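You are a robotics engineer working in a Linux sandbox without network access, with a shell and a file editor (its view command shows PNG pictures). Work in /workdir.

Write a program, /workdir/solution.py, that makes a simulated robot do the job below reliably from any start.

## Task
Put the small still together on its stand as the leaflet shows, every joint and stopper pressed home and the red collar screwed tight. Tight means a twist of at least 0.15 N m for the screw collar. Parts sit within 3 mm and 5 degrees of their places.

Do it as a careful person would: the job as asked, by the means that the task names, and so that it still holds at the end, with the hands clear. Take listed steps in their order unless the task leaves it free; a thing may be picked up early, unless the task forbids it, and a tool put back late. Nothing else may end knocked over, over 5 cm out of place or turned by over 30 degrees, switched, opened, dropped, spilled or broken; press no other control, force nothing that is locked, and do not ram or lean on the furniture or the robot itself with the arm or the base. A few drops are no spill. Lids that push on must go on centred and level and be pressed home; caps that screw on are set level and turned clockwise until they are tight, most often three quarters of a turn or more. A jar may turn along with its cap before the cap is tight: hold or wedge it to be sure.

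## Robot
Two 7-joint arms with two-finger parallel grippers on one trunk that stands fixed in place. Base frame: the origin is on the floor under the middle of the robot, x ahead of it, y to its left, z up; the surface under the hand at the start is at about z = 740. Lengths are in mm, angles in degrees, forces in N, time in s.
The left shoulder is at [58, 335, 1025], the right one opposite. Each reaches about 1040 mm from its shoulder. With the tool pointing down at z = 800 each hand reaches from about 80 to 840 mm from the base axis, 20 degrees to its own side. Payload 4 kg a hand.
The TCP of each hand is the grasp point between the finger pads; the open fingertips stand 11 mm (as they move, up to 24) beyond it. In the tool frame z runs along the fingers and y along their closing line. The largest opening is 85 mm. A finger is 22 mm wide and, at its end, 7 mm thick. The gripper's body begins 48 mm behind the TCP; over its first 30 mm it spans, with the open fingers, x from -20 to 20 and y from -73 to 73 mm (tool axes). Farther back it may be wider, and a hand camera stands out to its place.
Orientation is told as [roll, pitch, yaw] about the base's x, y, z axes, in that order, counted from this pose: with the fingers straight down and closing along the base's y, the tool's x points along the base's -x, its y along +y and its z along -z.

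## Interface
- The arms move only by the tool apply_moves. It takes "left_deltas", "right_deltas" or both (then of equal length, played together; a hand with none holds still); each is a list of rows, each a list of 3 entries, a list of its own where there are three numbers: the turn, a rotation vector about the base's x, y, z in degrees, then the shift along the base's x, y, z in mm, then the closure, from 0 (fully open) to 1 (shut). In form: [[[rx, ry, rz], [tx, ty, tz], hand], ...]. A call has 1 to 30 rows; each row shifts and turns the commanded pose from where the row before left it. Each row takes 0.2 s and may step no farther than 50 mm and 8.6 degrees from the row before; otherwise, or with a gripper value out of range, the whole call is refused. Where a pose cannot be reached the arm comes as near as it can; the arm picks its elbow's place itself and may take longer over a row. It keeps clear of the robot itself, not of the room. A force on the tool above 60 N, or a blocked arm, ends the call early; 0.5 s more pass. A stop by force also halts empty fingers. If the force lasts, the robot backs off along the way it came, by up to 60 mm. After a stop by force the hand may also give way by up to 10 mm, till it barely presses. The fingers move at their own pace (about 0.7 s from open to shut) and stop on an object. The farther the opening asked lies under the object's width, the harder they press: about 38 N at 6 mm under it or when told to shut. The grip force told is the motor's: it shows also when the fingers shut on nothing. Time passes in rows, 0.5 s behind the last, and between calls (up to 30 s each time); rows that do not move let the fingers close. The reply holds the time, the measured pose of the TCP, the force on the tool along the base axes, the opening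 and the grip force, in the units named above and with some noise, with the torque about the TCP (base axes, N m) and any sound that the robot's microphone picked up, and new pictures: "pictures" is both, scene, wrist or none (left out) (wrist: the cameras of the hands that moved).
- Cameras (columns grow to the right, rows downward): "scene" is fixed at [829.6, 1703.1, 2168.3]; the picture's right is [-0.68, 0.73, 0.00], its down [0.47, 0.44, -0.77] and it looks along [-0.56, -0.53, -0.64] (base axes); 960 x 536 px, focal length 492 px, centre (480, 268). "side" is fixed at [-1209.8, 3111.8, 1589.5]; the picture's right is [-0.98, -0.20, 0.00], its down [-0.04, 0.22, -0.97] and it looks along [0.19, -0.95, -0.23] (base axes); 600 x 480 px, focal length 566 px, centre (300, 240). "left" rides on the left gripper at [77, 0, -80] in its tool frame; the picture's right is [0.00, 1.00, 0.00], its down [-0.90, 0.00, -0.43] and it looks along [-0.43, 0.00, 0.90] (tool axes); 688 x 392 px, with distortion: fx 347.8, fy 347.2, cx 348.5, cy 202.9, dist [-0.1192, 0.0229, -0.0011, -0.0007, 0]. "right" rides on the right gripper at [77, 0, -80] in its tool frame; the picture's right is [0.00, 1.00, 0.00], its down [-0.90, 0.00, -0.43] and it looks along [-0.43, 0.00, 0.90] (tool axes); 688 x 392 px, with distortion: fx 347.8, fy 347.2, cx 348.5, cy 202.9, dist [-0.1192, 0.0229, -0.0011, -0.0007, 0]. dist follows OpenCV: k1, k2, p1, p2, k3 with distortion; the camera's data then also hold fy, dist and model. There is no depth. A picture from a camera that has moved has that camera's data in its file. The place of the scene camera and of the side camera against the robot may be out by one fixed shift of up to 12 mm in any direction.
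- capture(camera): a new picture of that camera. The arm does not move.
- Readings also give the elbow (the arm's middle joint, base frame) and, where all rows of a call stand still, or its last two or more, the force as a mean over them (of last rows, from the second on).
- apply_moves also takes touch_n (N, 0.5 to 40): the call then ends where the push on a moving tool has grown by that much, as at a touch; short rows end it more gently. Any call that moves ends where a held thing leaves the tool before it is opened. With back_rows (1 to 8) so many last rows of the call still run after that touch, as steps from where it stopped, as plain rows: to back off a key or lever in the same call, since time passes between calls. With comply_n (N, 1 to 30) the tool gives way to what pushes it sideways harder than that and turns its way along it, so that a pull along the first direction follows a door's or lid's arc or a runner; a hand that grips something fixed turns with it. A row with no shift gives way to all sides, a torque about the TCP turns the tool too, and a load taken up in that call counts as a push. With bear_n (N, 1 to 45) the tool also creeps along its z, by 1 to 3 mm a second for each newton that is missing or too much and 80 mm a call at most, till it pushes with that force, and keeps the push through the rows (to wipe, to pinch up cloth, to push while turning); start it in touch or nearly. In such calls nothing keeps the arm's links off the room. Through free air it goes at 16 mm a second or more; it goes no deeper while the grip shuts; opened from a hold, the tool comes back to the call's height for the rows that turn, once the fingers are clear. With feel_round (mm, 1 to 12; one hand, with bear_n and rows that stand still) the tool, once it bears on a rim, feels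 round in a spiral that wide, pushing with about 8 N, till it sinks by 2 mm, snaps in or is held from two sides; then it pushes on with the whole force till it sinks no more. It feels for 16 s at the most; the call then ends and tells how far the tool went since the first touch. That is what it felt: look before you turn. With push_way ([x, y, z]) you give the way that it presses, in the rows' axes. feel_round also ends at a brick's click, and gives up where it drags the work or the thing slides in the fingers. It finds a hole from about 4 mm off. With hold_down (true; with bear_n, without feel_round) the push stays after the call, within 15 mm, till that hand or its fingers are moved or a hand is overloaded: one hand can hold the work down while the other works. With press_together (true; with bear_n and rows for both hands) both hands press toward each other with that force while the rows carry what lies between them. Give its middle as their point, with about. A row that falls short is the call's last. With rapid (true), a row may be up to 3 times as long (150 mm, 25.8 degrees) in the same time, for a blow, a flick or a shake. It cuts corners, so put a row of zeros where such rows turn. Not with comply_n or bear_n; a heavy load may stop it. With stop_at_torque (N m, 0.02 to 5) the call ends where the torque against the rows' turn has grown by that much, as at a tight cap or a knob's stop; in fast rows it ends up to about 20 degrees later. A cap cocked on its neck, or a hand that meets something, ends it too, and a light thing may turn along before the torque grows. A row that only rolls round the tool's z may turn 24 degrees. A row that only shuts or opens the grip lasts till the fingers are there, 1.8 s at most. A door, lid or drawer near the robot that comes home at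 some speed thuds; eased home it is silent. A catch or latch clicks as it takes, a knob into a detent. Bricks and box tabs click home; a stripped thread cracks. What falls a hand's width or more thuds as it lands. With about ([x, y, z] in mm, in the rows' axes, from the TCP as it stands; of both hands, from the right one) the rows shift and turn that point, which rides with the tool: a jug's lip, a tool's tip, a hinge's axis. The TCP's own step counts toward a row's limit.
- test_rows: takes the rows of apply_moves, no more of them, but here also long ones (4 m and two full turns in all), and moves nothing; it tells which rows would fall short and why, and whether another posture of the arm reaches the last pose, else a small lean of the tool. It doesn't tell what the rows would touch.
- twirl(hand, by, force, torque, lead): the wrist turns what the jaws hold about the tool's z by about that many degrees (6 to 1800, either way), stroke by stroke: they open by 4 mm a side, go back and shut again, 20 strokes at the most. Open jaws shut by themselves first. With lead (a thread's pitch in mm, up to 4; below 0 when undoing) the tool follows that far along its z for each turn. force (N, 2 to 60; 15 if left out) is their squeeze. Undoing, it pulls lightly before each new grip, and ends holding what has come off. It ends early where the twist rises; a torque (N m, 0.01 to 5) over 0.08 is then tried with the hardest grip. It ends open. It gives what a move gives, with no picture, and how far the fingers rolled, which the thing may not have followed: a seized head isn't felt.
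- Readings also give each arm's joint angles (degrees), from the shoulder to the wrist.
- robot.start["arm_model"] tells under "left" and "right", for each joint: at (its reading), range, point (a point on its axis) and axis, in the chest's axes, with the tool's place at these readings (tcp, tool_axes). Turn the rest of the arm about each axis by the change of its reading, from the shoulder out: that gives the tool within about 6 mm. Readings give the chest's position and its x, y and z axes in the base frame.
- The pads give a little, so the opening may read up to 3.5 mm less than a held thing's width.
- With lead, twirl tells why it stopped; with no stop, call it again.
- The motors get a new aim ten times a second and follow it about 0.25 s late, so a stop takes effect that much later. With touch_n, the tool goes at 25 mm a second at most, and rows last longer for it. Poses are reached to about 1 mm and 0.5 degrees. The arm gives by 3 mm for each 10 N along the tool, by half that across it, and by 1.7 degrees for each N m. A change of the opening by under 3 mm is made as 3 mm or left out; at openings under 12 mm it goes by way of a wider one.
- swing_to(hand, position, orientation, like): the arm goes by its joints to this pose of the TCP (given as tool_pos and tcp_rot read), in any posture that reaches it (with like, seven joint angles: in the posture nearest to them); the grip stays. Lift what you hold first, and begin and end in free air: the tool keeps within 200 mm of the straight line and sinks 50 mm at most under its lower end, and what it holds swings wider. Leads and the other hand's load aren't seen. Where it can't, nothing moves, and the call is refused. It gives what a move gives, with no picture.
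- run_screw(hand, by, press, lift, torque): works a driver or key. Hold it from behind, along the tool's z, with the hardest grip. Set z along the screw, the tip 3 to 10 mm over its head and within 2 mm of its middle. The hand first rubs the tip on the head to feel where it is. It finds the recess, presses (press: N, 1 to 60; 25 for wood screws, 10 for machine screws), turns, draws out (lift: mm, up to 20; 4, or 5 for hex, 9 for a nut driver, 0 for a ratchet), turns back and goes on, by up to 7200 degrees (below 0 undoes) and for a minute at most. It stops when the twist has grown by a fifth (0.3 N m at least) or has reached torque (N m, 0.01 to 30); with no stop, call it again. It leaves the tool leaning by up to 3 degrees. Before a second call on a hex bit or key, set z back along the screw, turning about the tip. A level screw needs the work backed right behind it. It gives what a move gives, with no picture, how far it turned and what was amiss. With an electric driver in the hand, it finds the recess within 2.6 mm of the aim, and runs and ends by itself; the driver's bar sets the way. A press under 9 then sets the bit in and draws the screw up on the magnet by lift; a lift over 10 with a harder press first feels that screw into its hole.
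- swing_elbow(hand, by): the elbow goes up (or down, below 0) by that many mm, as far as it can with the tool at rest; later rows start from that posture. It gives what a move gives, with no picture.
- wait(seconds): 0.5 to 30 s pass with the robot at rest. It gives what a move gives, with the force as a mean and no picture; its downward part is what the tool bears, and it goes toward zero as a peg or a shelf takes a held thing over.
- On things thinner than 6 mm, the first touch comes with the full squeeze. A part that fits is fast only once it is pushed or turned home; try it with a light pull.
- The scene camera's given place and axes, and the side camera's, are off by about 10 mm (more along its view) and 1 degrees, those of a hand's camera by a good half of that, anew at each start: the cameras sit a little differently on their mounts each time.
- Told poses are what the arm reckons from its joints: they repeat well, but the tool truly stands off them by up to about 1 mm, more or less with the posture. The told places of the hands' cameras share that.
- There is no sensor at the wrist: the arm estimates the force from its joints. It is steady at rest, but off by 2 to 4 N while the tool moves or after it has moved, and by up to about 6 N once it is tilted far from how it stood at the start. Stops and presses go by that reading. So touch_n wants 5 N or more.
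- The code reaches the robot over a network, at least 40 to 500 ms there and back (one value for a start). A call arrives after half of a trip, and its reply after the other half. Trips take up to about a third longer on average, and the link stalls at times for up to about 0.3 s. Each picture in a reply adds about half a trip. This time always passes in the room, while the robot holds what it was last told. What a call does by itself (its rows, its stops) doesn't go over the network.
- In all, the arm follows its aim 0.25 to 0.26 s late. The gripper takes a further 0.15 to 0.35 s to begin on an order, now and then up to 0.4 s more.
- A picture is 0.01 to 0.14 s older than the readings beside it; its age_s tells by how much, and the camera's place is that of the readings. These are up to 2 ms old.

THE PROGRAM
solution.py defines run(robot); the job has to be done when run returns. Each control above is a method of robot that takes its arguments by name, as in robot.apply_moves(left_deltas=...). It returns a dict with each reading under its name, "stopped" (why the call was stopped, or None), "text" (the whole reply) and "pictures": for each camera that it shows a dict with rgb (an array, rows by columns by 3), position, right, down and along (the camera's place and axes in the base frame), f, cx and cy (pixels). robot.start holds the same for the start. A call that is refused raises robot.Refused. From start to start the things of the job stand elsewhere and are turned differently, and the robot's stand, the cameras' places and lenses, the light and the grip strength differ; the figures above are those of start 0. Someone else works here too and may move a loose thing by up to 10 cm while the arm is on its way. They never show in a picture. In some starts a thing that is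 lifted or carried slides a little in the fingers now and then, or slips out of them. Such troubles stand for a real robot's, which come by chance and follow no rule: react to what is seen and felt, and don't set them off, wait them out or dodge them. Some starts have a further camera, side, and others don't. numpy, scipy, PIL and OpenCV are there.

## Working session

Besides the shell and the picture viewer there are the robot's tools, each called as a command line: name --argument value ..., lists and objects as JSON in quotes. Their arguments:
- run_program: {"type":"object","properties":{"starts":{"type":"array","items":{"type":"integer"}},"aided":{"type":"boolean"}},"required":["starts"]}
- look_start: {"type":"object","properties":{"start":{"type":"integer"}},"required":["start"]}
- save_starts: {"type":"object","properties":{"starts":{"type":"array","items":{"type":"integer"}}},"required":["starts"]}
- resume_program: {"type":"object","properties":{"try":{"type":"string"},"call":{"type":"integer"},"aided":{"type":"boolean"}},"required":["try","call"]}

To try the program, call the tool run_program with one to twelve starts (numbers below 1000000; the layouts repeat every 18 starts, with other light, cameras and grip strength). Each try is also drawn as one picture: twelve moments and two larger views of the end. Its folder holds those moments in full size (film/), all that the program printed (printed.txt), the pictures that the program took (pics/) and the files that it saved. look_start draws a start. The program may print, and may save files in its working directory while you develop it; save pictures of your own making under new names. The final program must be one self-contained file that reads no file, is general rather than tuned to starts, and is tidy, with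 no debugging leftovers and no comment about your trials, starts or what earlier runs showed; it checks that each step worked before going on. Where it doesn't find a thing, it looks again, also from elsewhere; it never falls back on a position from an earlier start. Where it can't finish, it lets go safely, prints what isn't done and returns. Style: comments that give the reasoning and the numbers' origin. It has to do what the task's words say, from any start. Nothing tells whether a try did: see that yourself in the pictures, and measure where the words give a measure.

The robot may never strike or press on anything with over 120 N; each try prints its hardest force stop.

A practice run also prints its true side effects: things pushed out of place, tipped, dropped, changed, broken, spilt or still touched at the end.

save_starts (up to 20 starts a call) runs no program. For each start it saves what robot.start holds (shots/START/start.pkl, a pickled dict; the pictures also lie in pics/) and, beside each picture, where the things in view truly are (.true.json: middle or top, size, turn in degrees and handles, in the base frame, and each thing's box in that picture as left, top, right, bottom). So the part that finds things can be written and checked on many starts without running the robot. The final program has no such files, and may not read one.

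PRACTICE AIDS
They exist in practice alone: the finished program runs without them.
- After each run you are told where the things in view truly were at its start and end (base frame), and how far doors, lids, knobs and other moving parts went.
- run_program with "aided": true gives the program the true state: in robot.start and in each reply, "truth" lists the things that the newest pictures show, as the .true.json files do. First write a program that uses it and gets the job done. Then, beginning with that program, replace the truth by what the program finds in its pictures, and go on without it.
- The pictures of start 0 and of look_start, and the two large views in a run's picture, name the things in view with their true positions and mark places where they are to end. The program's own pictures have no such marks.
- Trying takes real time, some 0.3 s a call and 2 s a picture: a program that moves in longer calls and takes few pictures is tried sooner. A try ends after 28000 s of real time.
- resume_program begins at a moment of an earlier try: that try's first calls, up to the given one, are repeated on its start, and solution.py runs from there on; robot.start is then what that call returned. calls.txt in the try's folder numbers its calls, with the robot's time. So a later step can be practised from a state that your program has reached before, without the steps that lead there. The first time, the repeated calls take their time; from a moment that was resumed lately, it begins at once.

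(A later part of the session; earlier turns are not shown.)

```bash
cd /workdir; cat src/a_head.py src/b_kin.py src/c_shapes.py src/d_things.py
```

```text
"""Builds the small still of the leaflet on its stand.

Lengths are in mm, forces in N, angles in degrees. A pose is a 4 x 4 matrix in the base frame.
"""
import contextlib
import itertools
from dataclasses import dataclass

import cv2
import numpy as np
from scipy.linalg import block_diag
from scipy.spatial.transform import Rotation

X, Y, Z = np.eye(3)
SIDES = ("left", "right")


# ---------------------------------------------------------------- poses

def unit(v):
    v = np.asarray(v, float)
    return v / np.maximum(np.linalg.norm(v, axis=-1, keepdims=True), 1e-12)


def turn(rotvec):
    """Rotation matrices of rotation vectors."""
    v = np.asarray(rotvec, float)
    return Rotation.from_rotvec(v.reshape(-1, 3), degrees=True).as_matrix().reshape(v.shape + (3,))


def turn_of(R):
    """Rotation vectors of rotation matrices."""
    R = np.asarray(R, float)
    return Rotation.from_matrix(R.reshape(-1, 3, 3)).as_rotvec(degrees=True).reshape(R.shape[:-1])


def pose(R=np.eye(3), p=(0.0, 0.0, 0.0)):
    R, p = np.asarray(R, float), np.asarray(p, float)
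    T = np.zeros(np.broadcast_shapes(R.shape[:-2], p.shape[:-1]) + (4, 4))
    T[..., :3, :3], T[..., :3, 3], T[..., 3, 3] = R, p, 1.0
    return T


def spin(angle, axis=Z):
    return pose(turn(np.multiply.outer(angle, axis)))


def shifted(T, by):
    return pose(p=by) @ T


def inverse(T):
    R = np.swapaxes(T[..., :3, :3], -1, -2)
    return pose(R, -np.einsum("...ij,...j->...i", R, T[..., :3, 3]))


def carry(T, points):
    """Points (n x 3) moved by one pose or by each of many."""
    return np.asarray(points, float) @ np.swapaxes(T[..., :3, :3], -1, -2) + T[..., None, :3, 3]


def frame(z, x):
    """The rotation whose z is along z and whose x is as near to x as can be."""
    z = unit(z)
    y = unit(np.cross(z, x))
    return np.stack(np.broadcast_arrays(np.cross(y, z), y, z), -1)


def angle_between(a, b):
    return np.degrees(np.arccos(np.clip(np.sum(unit(a) * unit(b), -1), -1, 1)))


def wrap(angle):
    return (np.asarray(angle) + 180.0) % 360.0 - 180.0


def heading(v):
    return np.degrees(np.arctan2(v[..., 1], v[..., 0]))


def level(angle):
    """The level unit vector with that heading."""
    a = np.radians(angle)
    return np.stack([np.cos(a), np.sin(a), 0 * a], -1)


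# ---------------------------------------------------------------- arm kinematics

TOOL_DOWN = np.diag([-1.0, 1.0, -1.0])  # the tool's axes where roll, pitch and yaw read zero


def told_pose(reply, side):
    R = Rotation.from_euler("xyz", reply[side + "_tcp_rot"], degrees=True).as_matrix()
    return pose(R @ TOOL_DOWN, reply[side + "_tool_pos"])


def told_angles(T):
    """Roll, pitch and yaw of a tool pose, in a way that also holds at a pitch of 90 degrees."""
    R = T[:3, :3] @ TOOL_DOWN
    yaw = heading(R[:, 0])
    R = turn(-yaw * Z) @ R
    return [float(angle) for angle in (*np.degrees(np.arctan2([-R[1, 2], -R[2, 0]], [R[1, 1], R[0, 0]])), yaw)]


def axis_turn(axis, angle):
    K = np.cross(np.eye(3), axis)
    a = np.radians(angle)[..., None, None]
    return np.eye(3) + np.sin(a) * K + (1 - np.cos(a)) * (K @ K)


class Kinematics:
    """One arm as robot.start tells it, turned back to where all joints read zero (straight up)."""

    def __init__(self, start, side):
        model = start["arm_model"][side]
        self.low, self.high = np.array(model["range"], float).T
        T = pose(np.array(start["chest axes"]).T, start["chest position"])
        self.points, self.axes = np.zeros((7, 3)), np.zeros((7, 3))
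        for j, (point, axis, at) in enumerate(zip(model["point"], unit(model["axis"]), model["at"])):
            self.points[j], self.axes[j] = carry(T, [point])[0], T[:3, :3] @ axis
            R = turn(-at * axis)
            T = T @ pose(R, point - R @ point)
        self.tool = T @ pose(frame(model["tool_axes"][2], model["tool_axes"][0]), model["tcp"])
        self.shoulder = np.append(self.points[0, :2], self.points[1, 2])
        self.upper, self.fore, self.wrist = np.diff([*self.points[[1, 3, 5], 2], self.tool[2, 3]])
        self.signs = np.sign(self.axes.sum(1))

    def forward(self, q):
        """Tool poses, and a point on and the direction of every joint's axis."""
        R, t, points, axes = np.eye(3), np.zeros(q.shape[:-1] + (3,)), [], []
        for j in range(7):
            points.append(t + R @ self.points[j])
            R = R @ axis_turn(self.axes[j], q[..., j])
            t = points[-1] - R @ self.points[j]
            axes.append(R @ self.axes[j])
        return pose(R, t) @ self.tool, np.stack(points, -2), np.stack(axes, -2)

    def follow(self, q, T, rounds=4):
        """Joint angles near q that reach T (damped Newton steps), and whether they do."""
        for i in range(rounds + 1):
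            now, points, axes = self.forward(q)
            # Turns count at a lever of 300 mm, about the hand's length.
            miss = np.concatenate([T[..., :3, 3] - now[..., :3, 3],
                                   300 * np.radians(turn_of(T[..., :3, :3] @ np.swapaxes(now[..., :3, :3], -1, -2)))], -1)
            if i == rounds:
                return q, (np.linalg.norm(miss, axis=-1) < 1.0) & (self.slack(q) > 0)
            J = np.concatenate([np.cross(axes, now[..., None, :3, 3] - points), 300 * axes], -1)
            step = J @ np.linalg.solve(np.swapaxes(J, -1, -2) @ J + 16 * np.eye(6), miss[..., None])
            q = q + np.degrees(step[..., 0])

    def slack(self, q):
        """How far the nearest joint is from its end; a nearly straight elbow counts as an end."""
        return np.minimum(np.minimum(q - self.low, self.high - q).min(-1), q[..., 3] - 10)

    def postures(self, T, swivel, flip):
        """Closed-form joint angles with the elbow turned by swivel from its highest place and the wrist
        bent to the side flip (+1 or -1). Offsets of up to 12 mm in the arm are left to follow()."""
        to_wrist = T[..., :3, 3] - self.wrist * T[..., :3, 2] - self.shoulder
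        d = np.linalg.norm(to_wrist, axis=-1, keepdims=True)
        u = to_wrist / d
        along = (self.upper ** 2 - self.fore ** 2 + d ** 2) / (2 * d)
        out = np.sqrt(np.maximum(self.upper ** 2 - along ** 2, 1.0))
        up = unit(Z - u * u[..., 2:])
        s = np.radians(swivel)[..., None]
        elbow = along * u + out * (np.cos(s) * up + np.sin(s) * np.cross(u, up))
        R3 = frame(elbow, to_wrist - elbow)
        bend = angle_between(elbow, to_wrist - elbow)
        R7 = np.swapaxes(R3 @ axis_turn(Y, bend), -1, -2) @ T[..., :3, :3] @ self.tool[:3, :3].T

        def zyz(R, side):
            return [np.degrees(np.arctan2(side * R[..., 1, 2], side * R[..., 0, 2])),
                    side * np.degrees(np.arccos(np.clip(R[..., 2, 2], -1, 1))),
                    np.degrees(np.arctan2(side * R[..., 2, 1], -side * R[..., 2, 0]))]
        q = np.stack(np.broadcast_arrays(*zyz(R3, 1), bend, *zyz(R7, flip)), -1) * self.signs
        return q, (d[..., 0] < self.upper + self.fore) & (self.slack(q) > 0)



# ---------------------------------------------------------------- solids and shapes

class Solids:
    """Boxes and cylinders (round about their z), each with a pose and three half sizes."""

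    def __init__(self, T=np.zeros((0, 4, 4)), half=np.zeros((0, 3)), round_=np.zeros(0, bool)):
        self.T, self.half, self.round = T, half, round_

    @staticmethod
    def box(low, high):
        low, high = np.array(low, float), np.array(high, float)
        return Solids(pose(p=(low + high) / 2)[None], np.abs(high - low)[None] / 2, np.array([False]))

    @staticmethod
    def cylinder(a, b, r):
        a, b = np.array(a, float), np.array(b, float)
        T = pose(frame(b - a, [0.8, 0.6, 0.01]), (a + b) / 2)
        return Solids(T[None], np.array([[r, r, np.linalg.norm(b - a) / 2]]), np.array([True]))

    @staticmethod
    def union(many):
        many = [Solids(), *many]
        return Solids(*(np.concatenate([getattr(s, key) for s in many]) for key in ("T", "half", "round")))

    def at(self, T):
        return Solids(T @ self.T, self.half, self.round)

    def each(self, keep):
        return Solids(self.T[keep], self.half[keep], self.round[keep])

    def distance(self, points, far=1e4):
        """Signed distance from each point to the nearest solid, counted up to far."""
        flat = np.reshape(points, (-1, 3))
        best = np.full(len(flat), float(far))
        if len(flat):
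            spread = np.einsum("mij,mj->mi", np.abs(self.T[:, :3, :3]), self.half) + far
            near = (self.T[:, :3, 3] + spread > flat.min(0)) & (self.T[:, :3, 3] - spread < flat.max(0))
            for m in np.flatnonzero(near.all(1)):
                x, y, z = np.abs(self.T[m, :3, :3].T @ (flat - self.T[m, :3, 3]).T)
                hx, hy, hz = self.half[m]
                over = [np.sqrt(x * x + y * y) - hx, z - hz] if self.round[m] else [x - hx, y - hy, z - hz]
                outside = np.sqrt(sum(np.maximum(o, 0) ** 2 for o in over))
                best = np.minimum(best, outside + np.minimum(np.maximum.reduce(over), 0))
        return best.reshape(np.shape(points)[:-1])

    def cross(self, a, b, grow=0.0):
        """Whether the straight line from each a to its b runs through a solid."""
        hit = np.zeros(np.broadcast_shapes(np.shape(a), np.shape(b))[:-1], bool)
        for T, half, round_ in zip(self.T, self.half + grow, self.round):
            p, d = (a - T[:3, 3]) @ T[:3, :3], (b - a) @ T[:3, :3] + 1e-9
            first, last = -p / d - half / np.abs(d), -p / d + half / np.abs(d)
            first, last = np.maximum(first.max(-1), 0), np.minimum(last.min(-1), 1)
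            inside = first < last
            if round_:
                nearest = np.clip(-np.sum((p * d)[..., :2], -1) / np.sum((d * d)[..., :2], -1), first, last)
                inside &= np.linalg.norm((p + nearest[..., None] * d)[..., :2], axis=-1) < half[0]
            hit |= inside
        return hit


# A colour is the red, green and blue of the thing against those of the grey table, in logarithms and
# without their mean; white and black have no hue.
HUES = {"blue": (-0.68, -0.06, 0.73), "yellow": (0.52, 0.28, -0.81), "brown": (0.67, 0.06, -0.73),
        "red": (0.81, -0.35, -0.46), "green": (-0.69, 0.72, -0.03), "purple": (0.23, -0.79, 0.56),
        "copper": (0.71, 0.0, -0.71)}
COLOURS = [*HUES, "white", "black"]
# The mix of the three channels in which the edge of such a colour falls off most clearly.
MIXES = {**HUES, "copper": (0.3, -0.2, -0.9), "brown": (0.9, 0.1, -0.7), "white": (0.58, 0.58, 0.58), "black": (-0.58, -0.58, -0.58)}


# An edge shows where it is part of the outline, or wherever its face is seen, or in both cases.
OUTLINE, FACE, BOTH = range(3)


@dataclass
class Rod:
    """A round piece of a part from a to b, in the part's frame; without a colour it is clear glass.
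    rim is the colour in which its top face stands out, bore the radius of the hole in that face."""
    a: np.ndarray
    b: np.ndarray
    ra: float
    rb: float
    colour: str = None
    rim: str = None
    bore: float = 0.0


def rod(z0, z1, r, colour=None, x=0.0, foot=None, **top):
    """An upright rod; foot is its lower radius where it tapers."""
    return Rod(np.array([x, 0.0, z0]), np.array([x, 0.0, z1]), foot or r, r, colour, **top)


def tube(a, b, r, colour=None):
    return Rod(np.array(a, float), np.array(b, float), r, r, colour)


class Shape:
    """What is known of a rigid thing: its solids, the edges that a camera can see on it, and probes
    (points that show a known colour, or lack it, from every side). Edges come in groups, one to a piece."""

    def __init__(self, rods=(), boxes=(), probes=()):
        self.rods, self.corners, self.flanks, self.probes, self.groups = rods, [], [], list(probes), 0
        each = [Solids.cylinder(r.a, r.b, max(r.ra, r.rb)) for r in rods]
        self.solids = Solids.union([*each, *boxes])
        self.opaque = Solids.union([*(Solids.cylinder(r.a, r.b, min(r.ra, r.rb)) for r in rods if r.colour), *boxes])
        self.hull, beside = np.zeros((0, 3)), []
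        for r, solid in zip(rods, each):
            axis, length = solid.T[0, :3, 2], 2 * solid.half[0, 2]
            around = level(np.arange(0, 360, 15)) @ solid.T[0, :3, :3].T
            self.hull = np.concatenate([self.hull, r.a + r.ra * around, r.b + r.rb * around])
            if r.colour:
                self.circle(r.a, -axis, r.ra, r.colour, OUTLINE)
                self.circle(r.b, axis, r.rb, r.colour, BOTH if r.colour == "white" and r.bore else OUTLINE)
                count = max(2, min(10, round(length / 3)))
                for t, side in itertools.product((np.arange(count) + 0.75) / (count + 0.5), (1, -1)):
                    self.flanks.append([*(r.a + t * (r.b - r.a)), *axis, r.ra + t * (r.rb - r.ra),
                                        (r.rb - r.ra) / length, side, COLOURS.index(r.colour), self.groups])
                self.probes += [(r.a + t * (r.b - r.a) + (min(r.ra, r.rb) - 2) * v, r.colour)
                                for t in (0.96 if r.bore else 0.8, 0.3) for v in around[::6]]
                beside += [(p, r.colour) for p in (*(r.b + (r.rb + 8) * around[::6]), r.a - 9 * axis, r.b + 9 * axis)]
            elif r.rim:
                self.circle(r.b, axis, r.rb, r.rim, FACE)
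                self.probes += [(r.b + (r.rb + r.bore) / 2 * v, r.rim) for v in around[::3]]
                beside += [(p, r.rim) for p in r.b + (r.rb + 8) * around[::6]]
            if r.bore:
                self.circle(r.b, axis, -r.bore, r.rim or r.colour, FACE)
            self.groups += bool(r.colour or r.rim)
        self.probes += [(p, "not " + colour) for p, colour in beside if self.opaque.distance(p) > 5]
        self.marks = np.array([end for r in rods for end in (r.a, r.b)] or [(0, 100, 0), (0, -100, 0)])
        self.middle = (self.hull.min(0) + self.hull.max(0)) / 2 if len(rods) else np.zeros(3)

    def corner(self, point, face, side, colour, kind):
        """A point on the edge between two faces with these normals."""
        self.corners.append([*point, *face, *side, kind, COLOURS.index(colour), self.groups])

    def circle(self, centre, face, radius, colour, kind):
        """A radius below zero makes it the edge of a hole."""
        count = 4 * max(2, min(8, round(abs(radius) / 2.2)))
        for v in level((np.arange(count) + 0.5) * 360 / count) @ frame(face, [0.8, 0.6, 0.01]).T:
            self.corner(centre + abs(radius) * v, face, np.sign(radius) * v, colour, kind)

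    def line(self, a, b, face, side, colour, count):
        for point in np.linspace(a, b, count):
            self.corner(point, face, side, colour, FACE)
        self.groups += 1

    def slab(self, half_x, half_y, z, edge, colour):
        """The four edges of a level top face."""
        for sx, sy in ((1, 0), (-1, 0), (0, 1), (0, -1)):
            middle, run = np.array([sx * half_x, sy * half_y, z]), np.array([sy * (half_x - 6), sx * (half_y - 6), 0])
            self.line(middle - run, middle + run, Z, (sx, sy, 0), edge, round(np.linalg.norm(run) / 6))
        self.probes += [((sx * (half_x - 5), sy * (half_y - 5), z), colour)
                        for sx, sy in itertools.product((-1, 1), (-1, -0.5, 0, 0.5, 1))]

    def outline(self, eye):
        """For each eye (n x 3, in the shape's frame): the edge points, the way out of the shape across
        the line of sight at each, whether it shows, its colour and its group."""
        eye = eye[:, None]
        c = np.array(self.corners).reshape(-1, 12)
        point, face, side, kind = c[:, :3], c[:, 3:6], c[:, 6:9], c[:, 9]
        sight = unit(eye - point)
        on_face, on_side = np.sum(sight * face, -1), np.sum(sight * side, -1)
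        shows = (kind != OUTLINE) & (on_face > 0.35) | (kind != FACE) & (on_face * on_side < 0)
        way = unit(np.abs(on_face)[..., None] * side - (np.sign(on_face) * on_side)[..., None] * face)

        f = np.array(self.flanks).reshape(-1, 11)
        centre, axis, radius, slope, hand = f[:, :3], f[:, 3:6], f[:, 6:7], f[:, 7:8], f[:, 8:9]
        height = np.sum((eye - centre) * axis, -1, keepdims=True)
        toward = eye - centre - height * axis
        cos = (radius + slope * height) / (np.linalg.norm(toward, axis=-1, keepdims=True) + 1e-9)
        out = cos * unit(toward) + hand * np.sqrt(np.maximum(1 - cos ** 2, 0)) * np.cross(axis, unit(toward))

        points = np.concatenate([np.broadcast_to(point, way.shape), centre + radius * out], 1)
        ways = np.concatenate([way, unit(out - slope * axis)], 1)
        shows = np.concatenate([shows, np.abs(cos[..., 0]) < 0.9], 1)
        # An outline with more of the same thing right behind it has no contrast.
        behind = np.concatenate([np.where(kind == OUTLINE, 40.0, 0.0), np.full(len(f), 40.0)])[:, None]
        shows &= ~self.opaque.cross(points + 0.3 * ways - behind * unit(eye - points), eye, grow=-0.3)
        return points, ways, shows, *np.concatenate([c[:, 10:], f[:, 9:]]).astype(int).T


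# ---------------------------------------------------------------- the things of the job
# Sizes are measured on the parts. A part's frame has its origin at the middle of its lower end and
# its z upward as it sits in the still; x points to its side branch, where it has one.

def cone(z=0.0, x=0.0):
    return rod(z, z + 21, 9.3, "white", x, foot=8.0)


def socket(top, x=0.0, length=22.0, r=12.3):
    return rod(top - length, top, r, "white", x, bore=r - 2.4)


SPAN = 120.0  # between the two pegs, and so between the bridge's legs
PARTS = {
    "heating block": Shape([rod(0, 40, 28.3, rim="white", bore=22)]),
    "cork mat": Shape([rod(0, 8, 28.8, "brown", bore=8.5)]),
    "flask": Shape([rod(0, 52, 20), rod(52, 61, 16), socket(82)]),
    "cooling block": Shape([rod(0, 38, 25.8, "blue", rim="white", bore=17.5)]),
    "column": Shape([cone(), rod(21, 28, 16.5), rod(28, 130, 11.5), socket(151)]),
    "receiver": Shape([rod(0, 44, 16), socket(68)]),
    "gauze": Shape([rod(0, 88, 6.8, "copper")]),
    "adaptor": Shape([cone(), rod(21, 40, 12), socket(61), tube((10, 0, 28), (44, 0, 28), 5),
                      rod(22, 39, 10, x=45), socket(56, x=45, length=17, r=10.2)]),
    "sleeve": Shape([rod(0, 65, 21.9, "yellow", rim="white", bore=14.7)]),
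    "condenser": Shape([cone(), rod(21, 88, 16), socket(109), *(tube((16, 0, z), (29.7, 0, z), 3.6, "green") for z in (32.4, 75))],
                       probes=[((0, 0, z), "blue") for z in range(35, 80, 6)]),
    "drying tube": Shape([rod(0, 16, 7.2, "white", foot=6.3), rod(16, 55, 11), rod(20, 50, 9.2, "brown"), rod(55, 69, 9)]),
    "bridge": Shape([cone(), rod(21, 40, 12), socket(60, length=20), tube((10, 0, 29), (110, 0, 49), 6),
                     cone(6, SPAN), rod(27, 67, 12, x=SPAN), rod(67, 80, 9, x=SPAN)]),
    "plug": Shape([rod(0.5, 10, 4.8, "green"), rod(10, 21.8, 8.8, "green")]),
    "bush": Shape([rod(0, 14, 6.3, "white", bore=3.3)]),
    "stopper": Shape([rod(0, 17, 6.9, "purple", foot=5.9), rod(17, 30.8, 11.5, "purple")]),
    "collar": Shape([rod(0, 21, 13, "red", rim="white", bore=4.2)]),
    "thermometer": Shape([rod(0, 46, 3), rod(46, 56, 7, "black"), rod(56, 103, 2.7, "white")]),
}
SQUAT = ("heating block", "cork mat", "cooling block")  # too wide to lie on their sides
BRANCHED = ("adaptor", "condenser", "bridge")  # all others are round about their z
# Tilt and roll of the rests that are not plain: on both ends, on a branch, on a thicker end.
RESTS = {"adaptor": [(29, 0), (90, 90), (90, -90)], "bridge": [(3, 0), (90, 90), (90, -90)], "column": [(92, 0)],
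         "condenser": [(90, roll) for roll in (66, -66, 85, -85)], "stopper": [(72, 0)]}
IN_RACK = {"gauze": 4.0, "thermometer": 4.0, "bush": 26.0, "collar": 26.0}  # their lower ends above the table

# The stand and the racks have their origin on the table under their middle and their length along y.
STAND_TOP, RACK_TOP = 20.5, 26.0
STAND = Shape(boxes=[Solids.box((-50, -125, 0), (50, 125, STAND_TOP)), Solids.box((-12, -146, 0), (12, 146, 9)),
                     *(Solids.cylinder((0, y, 0), (0, y, 37), 8) for y in (SPAN / 2, -SPAN / 2))])
STAND.circle(np.array([0, SPAN / 2, STAND_TOP]), Z, -36, "white", FACE)
STAND.slab(49.75, 124.5, STAND_TOP, "white", "white")
STAND.probes += [((25 * s, SPAN / 2, STAND_TOP), "not white") for s in (1, -1)]


def rack(half_x, half_y):
    shape = Shape(boxes=[Solids.box((-half_x, -half_y, 0), (half_x, half_y, RACK_TOP))])
    shape.slab(half_x + 0.1, half_y + 0.1, RACK_TOP, "white", "brown")
    shape.probes += [((0, s * (half_y + 15), RACK_TOP), "not brown") for s in (1, -1)]
    shape.probes += [((s * (half_x + 15), y, RACK_TOP), "not brown") for s in (1, -1) for y in (-80, 80)]
    return shape


LONG_RACK, WIDE_RACK = rack(28, 140), rack(58, 125)

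# The leaflet's origin is the middle of its lower edge; it leans away from the robot.
LEAN = turn([0, 28.8, 0])
LEAFLET = Shape(boxes=[Solids.box((0, -210, 0), (8, 210, 298)).at(pose(LEAN)), Solids.box((0, -210, -5), (195, 210, 2)),
                       Solids.box((60, -180, 0), (195, 180, 110))])
LEAFLET.line((0, -200, 0), (0, 200, 0), -LEAN[:, 0], -LEAN[:, 2], "white", 24)
for _y in (-210, 210):
    LEAFLET.line(LEAN @ (0, _y, 10), LEAN @ (0, _y, 150), -LEAN[:, 0], np.sign(_y) * Y, "white", 10)
LEAFLET.probes += [(LEAN @ (0, y, z), "white") for y in (-204, -100, 0, 100, 204) for z in (6, 60)]
LEAFLET.probes += [((-6, y, 0), "not white") for y in (-190, -100, 0, 100, 190)]
LEAFLET.probes += [((10, y, 20), "not white") for y in (-220, 220)]
FIXTURES = {"stand": STAND, "leaflet": LEAFLET, "wide rack": WIDE_RACK, "long rack": LONG_RACK}
SHAPES = {**FIXTURES, **PARTS}

# The pieces by which a part may be held, as numbers of its rods; and for a grasp of a short part from
# end to end, the heights of its ends and the radius of the smaller one.
HANDLES = {"heating block": [0], "cork mat": [0], "flask": [0, 2], "cooling block": [0], "column": [0, 2, 3],
           "receiver": [0, 1], "gauze": [0], "adaptor": [0, 2, 5], "sleeve": [0], "condenser": [0, 1, 2],
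           "drying tube": [1, 3], "bridge": [2, 3, 5], "plug": [1], "bush": [0], "stopper": [1], "collar": [0],
           "thermometer": [1, 2]}
ENDS = {"plug": (0.5, 21.8, 4.8), "stopper": (0, 30.8, 5.9), "bush": (0, 14, 6.3), "drying tube": (0, 69, 6.3),
        "adaptor": (0, 61, 8), "collar": (0, 21, 9), "cork mat": (0, 8, 28), "heating block": (0, 40, 28),
        "cooling block": (0, 38, 25)}


@dataclass
class Step:
    """The part goes straight down onto or into its base, till its origin is at seat in the base's frame."""
    name: str
    base: str
    seat: tuple
    depth: float  # how far the two overlap then
    press: float = 20.0
    yaw: float = None  # the heading of a branched part's x
    short: float = 0.0  # how far above its seat the fingers have to let go of it


STEPS = [
    Step("heating block", "stand", (0, SPAN / 2, STAND_TOP + 1.5), 15),
    Step("cork mat", "stand", (0, -SPAN / 2, STAND_TOP + 1.5), 15),
    Step("flask", "heating block", (0, 0, 14), 26),
    Step("cooling block", "stand", (0, -SPAN / 2, STAND_TOP + 9.5), 7),
    Step("column", "flask", (0, 0, 61.5), 20.5),
    Step("receiver", "cooling block", (0, 0, 14), 24),
    Step("gauze", "column", (0, 0, 28.5), 122.5, short=46),
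    Step("adaptor", "receiver", (0, 0, 47.5), 20.5, yaw=-90),
    Step("sleeve", "column", (0, 0, 28), 123),
    Step("condenser", "adaptor", (0, 0, 40.5), 20.5, yaw=0),
    Step("drying tube", "adaptor", (45, 0, 40), 16),
    Step("bridge", "condenser", (0, 0, 88.5), 20.5, yaw=90),
    Step("plug", "drying tube", (0, 0, 59), 10),
    Step("bush", "bridge", (SPAN, 0, 66), 14, short=8),
    Step("stopper", "bridge", (0, 0, 43), 17),
    Step("collar", "bridge", (SPAN, 0, 70), 12),
    Step("thermometer", "collar", (0, 0, -25), 46),
]


# ---------------------------------------------------------------- the hand

OPEN = 85.0
CAMERA = pose(frame([-0.4305, 0, 0.9026], Y), [77, 0, -80])  # the told place of a hand's camera


def fingertip(gap):
    """How far the fingertips stand beyond the TCP: a 57.5 mm link carries them from 11 to 24 mm."""
    return np.sqrt(57.5 ** 2 - (gap / 2 - 5.5) ** 2) - 33.0


def hand_solids(gap):
    tip, solids = fingertip(gap), []
    for s in (1, -1):
        y = s * gap / 2
        solids += [Solids.box((-11, y, tip - 38), (11, y + s * 7.5, tip)),
                   Solids.box((-8, y, tip - 50), (8, y + s * 14, tip - 5)),
                   Solids.box((-20, y, tip - 62), (20, y + s * 18, tip - 37)),
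                   Solids.box((-14, y, tip - 85), (14, y + s * 32, tip - 42)),
                   Solids.box((-20, s * 8, -80), (20, y + s * 14, tip - 58))]
    return Solids.union([*solids, Solids.cylinder((0, 0, -330), (0, 0, -70), 46)])


def finger_shape(gap):
    """The dark outline of the pads and the light strips on their sides, as the hand's camera sees them."""
    tip, shape = fingertip(gap), Shape()
    for s in (1, -1):
        y = s * gap / 2
        shape.line((-7, y, tip), (7, y, tip), -s * Y, Z, "black", 5)
        shape.line((-11, y, tip - 28), (-11, y, tip - 5), -s * Y, -X, "black", 7)
        shape.line((11, y + s * 1.5, tip - 34), (11, y + s * 1.5, tip - 5), X, -s * Y, "white", 7)
        shape.line((11, y + s * 6.6, tip - 34), (11, y + s * 6.6, tip - 12), X, s * Y, "white", 6)
        shape.line((11, y + s * 3, tip - 37.5), (11, y + s * 6, tip - 37.5), X, -Z, "white", 3)
    return shape
```

```bash
cd /workdir; cat src/e_vision.py
```

```text
# ---------------------------------------------------------------- seeing

class View:
    """One picture of a hand's camera. eye is the object that knows how that camera truly sits."""

    def __init__(self, picture, eye, gap):
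        self.rgb, self.eye, self.gap = np.ascontiguousarray(picture["rgb"]), eye, gap
        self.lens = [picture["f"], picture["fy"], picture["cx"], picture["cy"], *picture["dist"]]
        self.told = pose(frame(picture["along"], picture["right"]), picture["position"]) @ inverse(CAMERA)
        self.grey, self.other_arm = eye.grey, Solids()

    @property
    def tool(self):
        return shifted(self.told, self.eye.shift)

    @property
    def camera(self):
        return self.tool @ self.eye.mount

    def project(self, points):
        """Pixels of points, whether they lie in the picture, and the size of a pixel there."""
        fx, fy, cx, cy, k1, k2, p1, p2, _ = self.lens
        C = self.camera
        x, y, depth = np.moveaxis((points - C[:3, 3]) @ C[:3, :3], -1, 0)
        x, y = x / np.maximum(depth, 1), y / np.maximum(depth, 1)
        r2 = x * x + y * y
        bulge = 1 + k1 * r2 + k2 * r2 * r2
        u = cx + fx * (x * bulge + 2 * p1 * x * y + p2 * (r2 + 2 * x * x))
        v = cy + fy * (y * bulge + 2 * p2 * x * y + p1 * (r2 + 2 * y * y))
        rows, columns = self.rgb.shape[:2]
        inside = (depth > 30) & (r2 < 2.2) & (u > 3) & (v > 3) & (u < columns - 4) & (v < rows - 4)
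        return np.stack([u, v], -1), inside, depth / fx

    def sample(self, pixels):
        flat = np.clip(pixels, -9, 2000).reshape(-1, pixels.shape[-2], 2).astype(np.float32)
        parts = [cv2.remap(self.rgb, flat[i:i + 30000], None, cv2.INTER_LINEAR, borderMode=cv2.BORDER_REPLICATE)
                 for i in range(0, len(flat), 30000)]
        return np.concatenate(parts).reshape(pixels.shape[:-1] + (3,)).astype(np.float32)

    def cover(self, solids):
        """The mask of the pixels that these solids cover."""
        fx, fy, cx, cy, *dist = self.lens
        rows, columns = self.rgb.shape[:2]
        pixels = np.dstack(np.meshgrid(np.arange(1.5, columns, 4), np.arange(1.5, rows, 4)))
        rays = cv2.undistortPoints(pixels.reshape(-1, 1, 2), np.array([[fx, 0, cx], [0, fy, cy], [0, 0, 1]]), np.array(dist))
        ends = carry(self.camera, 2000 * np.pad(rays[:, 0], ((0, 0), (0, 1)), constant_values=1))
        hit = solids.cross(self.camera[:3, 3], ends, grow=1.5).reshape(pixels.shape[:2])
        return cv2.resize(hit.astype(np.float32), (columns, rows)) > 0.2

    def classify(self, bench):
        """Gives each pixel one bit for each colour that it may have, judged against the bench's grey."""
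        self.blind = self.cover(hand_solids(self.gap).at(self.tool))
        on_bench = self.cover(bench) & ~self.blind
        light = np.log(cv2.GaussianBlur(self.rgb, (0, 0), 0.8).astype(np.float32) + 10)
        seen = light[::4, ::4][on_bench[::4, ::4]]
        if len(seen) > 500:
            # The table is the most common colour there and is darker than the things that cover it.
            self.eye.grey = np.median(seen[seen.sum(1) <= np.percentile(seen.sum(1), 70)], 0)
        self.grey = self.eye.grey
        light -= self.grey.astype(np.float32)
        bright = light.mean(-1)
        hue = light - bright[..., None]
        strength = np.linalg.norm(hue, axis=-1)
        # Sheen and shadows change the table's brightness slowly, so that is followed from place to place.
        small, plain, around = bright[::4, ::4], ((strength < 0.15) & on_bench)[::4, ::4], 0.0
        for _ in range(6):
            weight = (plain & (np.abs(small - around) < 0.15)).astype(np.float32)
            around = cv2.GaussianBlur(weight * small, (0, 0), 5) / (cv2.GaussianBlur(weight, (0, 0), 5) + 0.02)
        bright -= cv2.resize(around, bright.shape[::-1])
        tests = [hue @ unit(v).astype(np.float32) > np.maximum(0.97 * strength, 0.65 if name == "copper" else 0.25)
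                 for name, v in HUES.items()]
        tests += [(bright > 0.17) & (strength < 0.25), (bright < -0.25) & (strength < 0.3)]
        self.classes = sum(test.astype(np.uint16) << bit for bit, test in enumerate(tests))
        self.unknown = np.where(on_bench, 0, 0xFFFF).astype(np.uint16)


class Eye:
    """How a hand's camera truly sits on the tool, and how far that arm stands off its told places."""

    def __init__(self):
        self.mount, self.shift, self.grey = CAMERA.copy(), np.zeros(3), np.log([110.0, 115.0, 125.0])


MIX = np.array(list(MIXES.values()), np.float32)


def find_edges(shape, T, view, reach, screens=None):
    """Looks for the edges of a shape at each of the poses T within reach pixels of where they should be.
    Gives for each edge point its place, its way out, how far out the edge was found, that finding's
    weight, and whether the point can be seen at all."""
    eye = view.camera[:3, 3]
    points, ways, shows, colours, groups = shape.outline(carry(inverse(T), [eye])[:, 0])
    points, ways = points @ np.swapaxes(T[:, :3, :3], 1, 2) + T[:, None, :3, 3], ways @ np.swapaxes(T[:, :3, :3], 1, 2)
    pixels, inside, size = view.project(points)
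    shows &= inside
    if screens is not None:
        shows[shows] = ~screens.cross(points[shows], eye, grow=1.0)
    offset, weight = np.zeros((2,) + shows.shape)
    if shows.any():
        step = view.project(points[shows] + size[shows, None] * ways[shows])[0] - pixels[shows]
        line = view.sample(pixels[shows][:, None] + np.arange(-reach - 2, reach + 3)[:, None] * step[:, None])
        # Dividing by the line's own mean takes out the exposure and the colour cast.
        colours = np.broadcast_to(colours, shows.shape)[shows]
        glare = np.log(line[:, -2:].mean(1) + 10).mean(1) > view.grey.mean() + 0.5
        line = np.einsum("nsc,nc->ns", line, MIX[colours] / (line.mean(1) + 15))
        fall = line[:, :-2] - line[:, 2:]
        # Before the white stand or leaflet, frosted glass may as well be the darker side of its edge.
        either = glare & (colours == COLOURS.index("white")) & bool(shape.rods)
        fall[either] = np.abs(fall[either])
        peak = (fall[:, 1:-1] >= fall[:, :-2]) & (fall[:, 1:-1] >= fall[:, 2:])
        nearness = np.exp(-0.5 * (np.arange(-reach, reach + 1) / (0.5 + 0.6 * reach)) ** 2)
        best = np.argmax(peak * np.minimum(fall[:, 1:-1], 0.6 + 0.1 * fall[:, 1:-1]) * nearness, 1)
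        rows = np.arange(len(best))
        a, b, c = (fall[rows, best + k] for k in range(3))
        offset[shows] = (best - reach + np.clip((c - a) / np.maximum(2 * (2 * b - a - c), 1e-3), -0.5, 0.5)) * size[shows]
        weight[shows] = peak[rows, best] * np.clip((b - 0.08) / 0.2, 0, 1)
    return Edges(points, ways, offset, weight, shows, size, groups)


@dataclass
class Edges:
    points: np.ndarray
    ways: np.ndarray
    offset: np.ndarray
    weight: np.ndarray
    shows: np.ndarray
    size: np.ndarray
    groups: np.ndarray

    def agreement(self, within):
        """The weights, lowered where an edge lies more than so many pixels off."""
        return self.weight / (1 + (self.offset / (within * self.size)) ** 2) ** 2

    def slopes(self, about):
        """How each offset changes with a turn (in radians) about that point and with a shift."""
        return np.concatenate([np.cross(self.points - about[..., None, :], self.ways), self.ways], -1)


def nudged(T, step, about):
    R = turn(np.degrees(step[..., :3]))
    return pose(R, step[..., 3:] + about - np.einsum("...ij,...j->...i", R, about)) @ T


def twist(T, T0, point):
    """The turn (in radians) from T0 to T and the shift of a point that rides with them."""
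    R = T[..., :3, :3] @ np.swapaxes(T0[..., :3, :3], -1, -2)
    return np.concatenate([np.radians(turn_of(R)), (carry(T, [point]) - carry(T0, [point]))[..., 0, :]], -1)


def doubt(tilt, yaw, across, up):
    """The information matrix of a pose that is unsure by so many degrees and mm."""
    return np.diag(1 / np.array([*np.radians([tilt, tilt, yaw]), across, across, up]) ** 2)


def fit(shape, T, views, sure, screens=None, reaches=(6, 4, 3, 2, 2)):
    """Moves each of the poses T till the shape's edges lie on those of the pictures; sure is the
    information on the poses given. Returns the poses, and for each and each group of edges the count
    of points that agree and of those that could be seen."""
    T0, T = T, T.copy()
    hands = [Solids.union([hand_solids(v.gap).at(v.tool), v.other_arm, screens or Solids()]) for v in views]
    for i, reach in enumerate((*reaches, 1)):
        middle = carry(T, [shape.middle])[:, 0]
        A = np.broadcast_to(sure, (len(T), 6, 6)).copy()
        b = -np.einsum("nij,nj->ni", A, twist(T, T0, shape.middle))
        agree, seen = np.zeros((2, len(T), shape.groups))
        for view, hand in zip(views, hands):
            near = view.project(carry(T, shape.solids.T[:, :3, 3]))[1].any(1)
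            if near.any():
                e = find_edges(shape, T[near], view, reach, hand)
                J, w = e.slopes(middle[near]), e.agreement(0.5 + 0.5 * reach) / e.size ** 2
                A[near] += np.swapaxes(J * w[..., None], 1, 2) @ J
                b[near] += np.einsum("npi,np->ni", J, w * e.offset)
                member = np.eye(shape.groups)[e.groups]
                agree[near] += e.agreement(2.0) @ member
                seen[near] += e.shows @ member
        if i == len(reaches):
            return T, agree, seen
        # The small damping keeps ways that no edge tells about, such as a round part's roll, from drifting.
        T = nudged(T, np.linalg.solve(A + doubt(10, 10, 5, 5), b[..., None])[..., 0], middle)


class Volume:
    """How well the pictures agree, cell by cell above the table, that a colour is there."""
    CELL = 4.0

    def __init__(self, views, low, high):
        self.views, self.low, self.layers = views, np.array(low, float), {}
        self.grid = np.stack(np.meshgrid(*(np.arange(a, b, self.CELL) for a, b in zip(low, high)), indexing="ij"), -1)

    def layer(self, colour, height):
        """The score of each cell in the layer with that number, from 0 to 1."""
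        if colour.startswith("not "):
            return 1 - self.layer(colour[4:], height)
        if height not in self.layers:
            points = np.dstack([self.grid, np.full(self.grid.shape[:2], height * self.CELL)])
            self.layers[height] = bits = []
            for view in self.views:
                pixels, inside, _ = view.project(points)
                u, v = np.round(pixels[inside]).astype(int).T
                bits.append((inside, view.classes[v, u] & ~view.unknown[v, u], ~view.unknown[v, u]))
        if (colour, height) not in self.layers:
            yes, known = np.zeros((2,) + self.grid.shape[:2], np.float32)
            for inside, classes, told in self.layers[height]:
                yes[inside] += classes >> COLOURS.index(colour) & 1
                known[inside] += told >> COLOURS.index(colour) & 1
            self.layers[colour, height] = cv2.GaussianBlur((yes + 0.1) / (known + 0.3), (3, 3), 0.6)
        return self.layers[colour, height]

    def guesses(self, shape, rest, yaws, count):
        """The most likely places of a shape that rests in this way, each with the share of probes met."""
        local, turned = np.array([p for p, _ in shape.probes], float), spin(yaws) @ rest
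        heights = np.round(carry(rest, local)[:, 2] / self.CELL).astype(int)
        layers = [self.layer(colour, h) for (_, colour), h in zip(shape.probes, heights)]
        wanted = np.array([colour in COLOURS for _, colour in shape.probes])
        scores, poses = [], []
        # Three probes take turns to lead, since the place of one may be hidden.
        for lead in np.flatnonzero(wanted)[np.unique(np.linspace(0, wanted.sum() - 8, 3).astype(int) // 4 * 4)]:
            cells, first = np.argwhere(layers[lead] > 0.45), carry(turned, local[[lead]]) * (1, 1, 0)
            met = np.zeros((2, len(cells), len(yaws)), np.float32)
            for k, offset in enumerate(np.round((carry(turned, local) - first)[..., :2] / self.CELL).swapaxes(0, 1)):
                i, j = np.moveaxis(np.clip(cells[:, None] + offset.astype(int), 0, np.array(layers[k].shape) - 1), -1, 0)
                met[int(wanted[k])] += layers[k][i, j] / np.sum(wanted == wanted[k])
            cell, yaw = np.unravel_index(np.argsort(-met[0] * met[1], axis=None)[:1500], met[0].shape)
            scores.append(met.prod(0)[cell, yaw])
            poses.append(shifted(turned[yaw], np.pad(self.low + cells[cell] * self.CELL, ((0, 0), (0, 1))) - first[yaw, 0]))
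        T = np.concatenate(poses)
        marks, score, found = carry(T, shape.marks), np.concatenate(scores), []
        while len(found) < count and score.max(initial=0) > 0.2:
            k = np.argmax(score)
            found.append((score[k], T[k]))
            score = score * (np.linalg.norm(marks - marks[k], axis=-1).max(-1) > 9)
        return found


def calibrate(views, things, reaches=(8, 6, 4, 3, 2, 2, 2)):
    """Fits both cameras' mounts, both arms' shifts and the poses of these things (pairs of shape and
    pose) to all views at once. The hand's own fingers tell where its camera sits, the things seen from
    several places how it is turned. Returns the poses."""
    eyes = list({id(v.eye): v.eye for v in views}.values())
    poses = [T for _, T in things]
    count = 9 * len(eyes) + 6 * len(things)
    for reach in reaches:
        A, b = np.zeros((count, count)), np.zeros(count)
        for view in views:
            k, R, place = 9 * eyes.index(view.eye), view.tool[:3, :3], view.camera[:3, 3]
            hand = hand_solids(view.gap).at(view.tool)
            for i, (shape, T) in enumerate([(finger_shape(view.gap), view.tool), *zip((s for s, _ in things), poses)]):
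                e = find_edges(shape, T[None], view, reach, hand if i else None)
                J = np.zeros((e.offset.shape[1], count))
                J[:, k:k + 6] = -(e.slopes(place[None])[0].reshape(-1, 2, 3) @ R).reshape(-1, 6)
                if i:
                    J[:, k + 6:k + 9] = -e.ways[0]
                    J[:, 9 * len(eyes) + 6 * i - 6:][:, :6] = e.slopes(T[None, :3, 3])[0]
                w = (e.agreement(0.5 + 0.5 * reach) / e.size ** 2)[0]
                A, b = A + (J.T * w) @ J, b + (J.T * w) @ e.offset[0]
        for n, eye in enumerate(eyes):
            # The task gives about 6 mm and 0.6 degrees for a mount and 1 mm for an arm.
            k = 9 * n
            A[k:k + 9, k:k + 9] += block_diag(doubt(0.6, 0.6, 6, 6), np.eye(3) * 2)
            b[k:k + 9] -= np.concatenate([doubt(0.6, 0.6, 6, 6) @ twist(eye.mount, CAMERA, (0, 0, 0)), 2 * eye.shift])
        for n, T in enumerate(poses):
            k = 9 * len(eyes) + 6 * n
            A[k:k + 6, k:k + 6] += doubt(0.02, 5, 10, 10)
            b[k:k + 3] -= doubt(0.02, 5, 10, 10)[:3, :3] @ np.cross(Z, T[:3, 2])
        step = np.linalg.solve(A, b)
        for n, eye in enumerate(eyes):
            eye.mount = nudged(eye.mount, step[9 * n:9 * n + 6], eye.mount[:3, 3])
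            eye.shift = eye.shift + step[9 * n + 6:9 * n + 9]
        poses = [nudged(T, s, T[:3, 3]) for T, s in zip(poses, step[9 * len(eyes):].reshape(-1, 6))]
    return poses


def rough_mount(view):
    """A first guess at the camera's place from the open fingers: the shift that puts most of their
    edges on edges of the picture, out of all within 12 mm."""
    shape = finger_shape(view.gap)
    shifts = np.array(list(itertools.product(np.arange(-12, 12.1, 2.0), repeat=3)))
    e = find_edges(shape, view.tool @ pose(p=-shifts), view, 4)
    view.eye.mount = shifted(view.eye.mount, shifts[np.argmax(e.agreement(6).sum(1))])


def resting(name, tilt, roll, floor):
    """The pose in which a part, rolled about its z and then tilted, touches a level floor."""
    R = turn([0, tilt, 0]) @ turn([0, 0, roll])
    return pose(R, (0, 0, floor - (PARTS[name].hull @ R.T)[:, 2].min()))


def usual_rests(name, table):
    """The ways in which a part stands or lies by itself, on the table or in its rack."""
    rests = [resting(name, *way, table) for way in [(0, 0), *RESTS.get(name, [] if name in SQUAT else [(90, 0)])]]
    return rests + ([pose(p=(0, 0, table + IN_RACK[name]))] if name in IN_RACK else [])


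def odd_rests(name, table):
    """All other ways, in steps that the edge fit can bridge: leaning, or up on something."""
    rolls = np.arange(0, 360, 30.0) if name in BRANCHED else [0.0]
    return [resting(name, tilt, roll, table + up)
            for tilt in np.arange(0, 181, 15.0) for roll in (rolls if 0 < tilt < 180 else [0.0]) for up in (0, 8, 16, 24)]


def colour_match(shape, T, views):
    """For each pose, the share of its probes that show their colour in the views."""
    points = carry(T, [p for p, colour in shape.probes if colour in COLOURS])
    bits = np.array([COLOURS.index(colour) for _, colour in shape.probes if colour in COLOURS])
    yes, known = np.zeros((2, len(T)))
    for view in views:
        pixels, inside, _ = view.project(points)
        u, v = np.moveaxis(np.round(pixels * inside[..., None]).astype(int), -1, 0)
        inside &= ~view.blind[v, u]
        yes += (inside * (view.classes[v, u] >> bits & 1)).sum(1)
        known += inside.sum(1)
    return yes / (known + 1)


def search(shape, volume, rests, sure, screens, yaws=np.arange(0, 360, 5.0), most=24):
    """Poses of a shape in the volume's views, the best first, each with a score from 0 to 1."""
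    guesses = sorted((g for rest in rests for g in volume.guesses(shape, rest, yaws, 6)), key=lambda g: -g[0])
    if not guesses:
        return []
    T0 = np.array([T for _, T in guesses[:most]])
    T, agree, seen = fit(shape, T0, volume.views, sure, screens)
    # A fit that had to leave its rest by far has taken another thing for this one.
    strain = np.einsum("ni,ij,nj->n", *(lambda t: (t, sure, t))(twist(T, T0, shape.middle)))
    score = np.exp(np.log((agree + 1) / (seen + 6)).mean(1)) * np.sqrt(colour_match(shape, T, volume.views)) / (1 + strain / 60)
    return [(score[i], T[i]) for i in np.argsort(-score)]


def core(name, T):
    """Points along the middle lines of a part's pieces."""
    return carry(T, [r.a + t * (r.b - r.a) for r in PARTS[name].rods for t in (0.2, 0.5, 0.8)])


def share_out(candidates, taken):
    """Picks for each part its best pose that doesn't run through what is taken. The frosted joints of
    all glass parts look alike, so parts that explain more of them come first."""
    chosen = {}
    for score, name, T in sorted(candidates, key=lambda c: -c[0] * (1 + 0.3 * PARTS[c[1]].groups)):
        if name not in chosen and taken.distance(core(name, T)).min() > -2:
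            chosen[name] = score, T
            taken = Solids.union([taken, PARTS[name].solids.at(T)])
    return chosen
```

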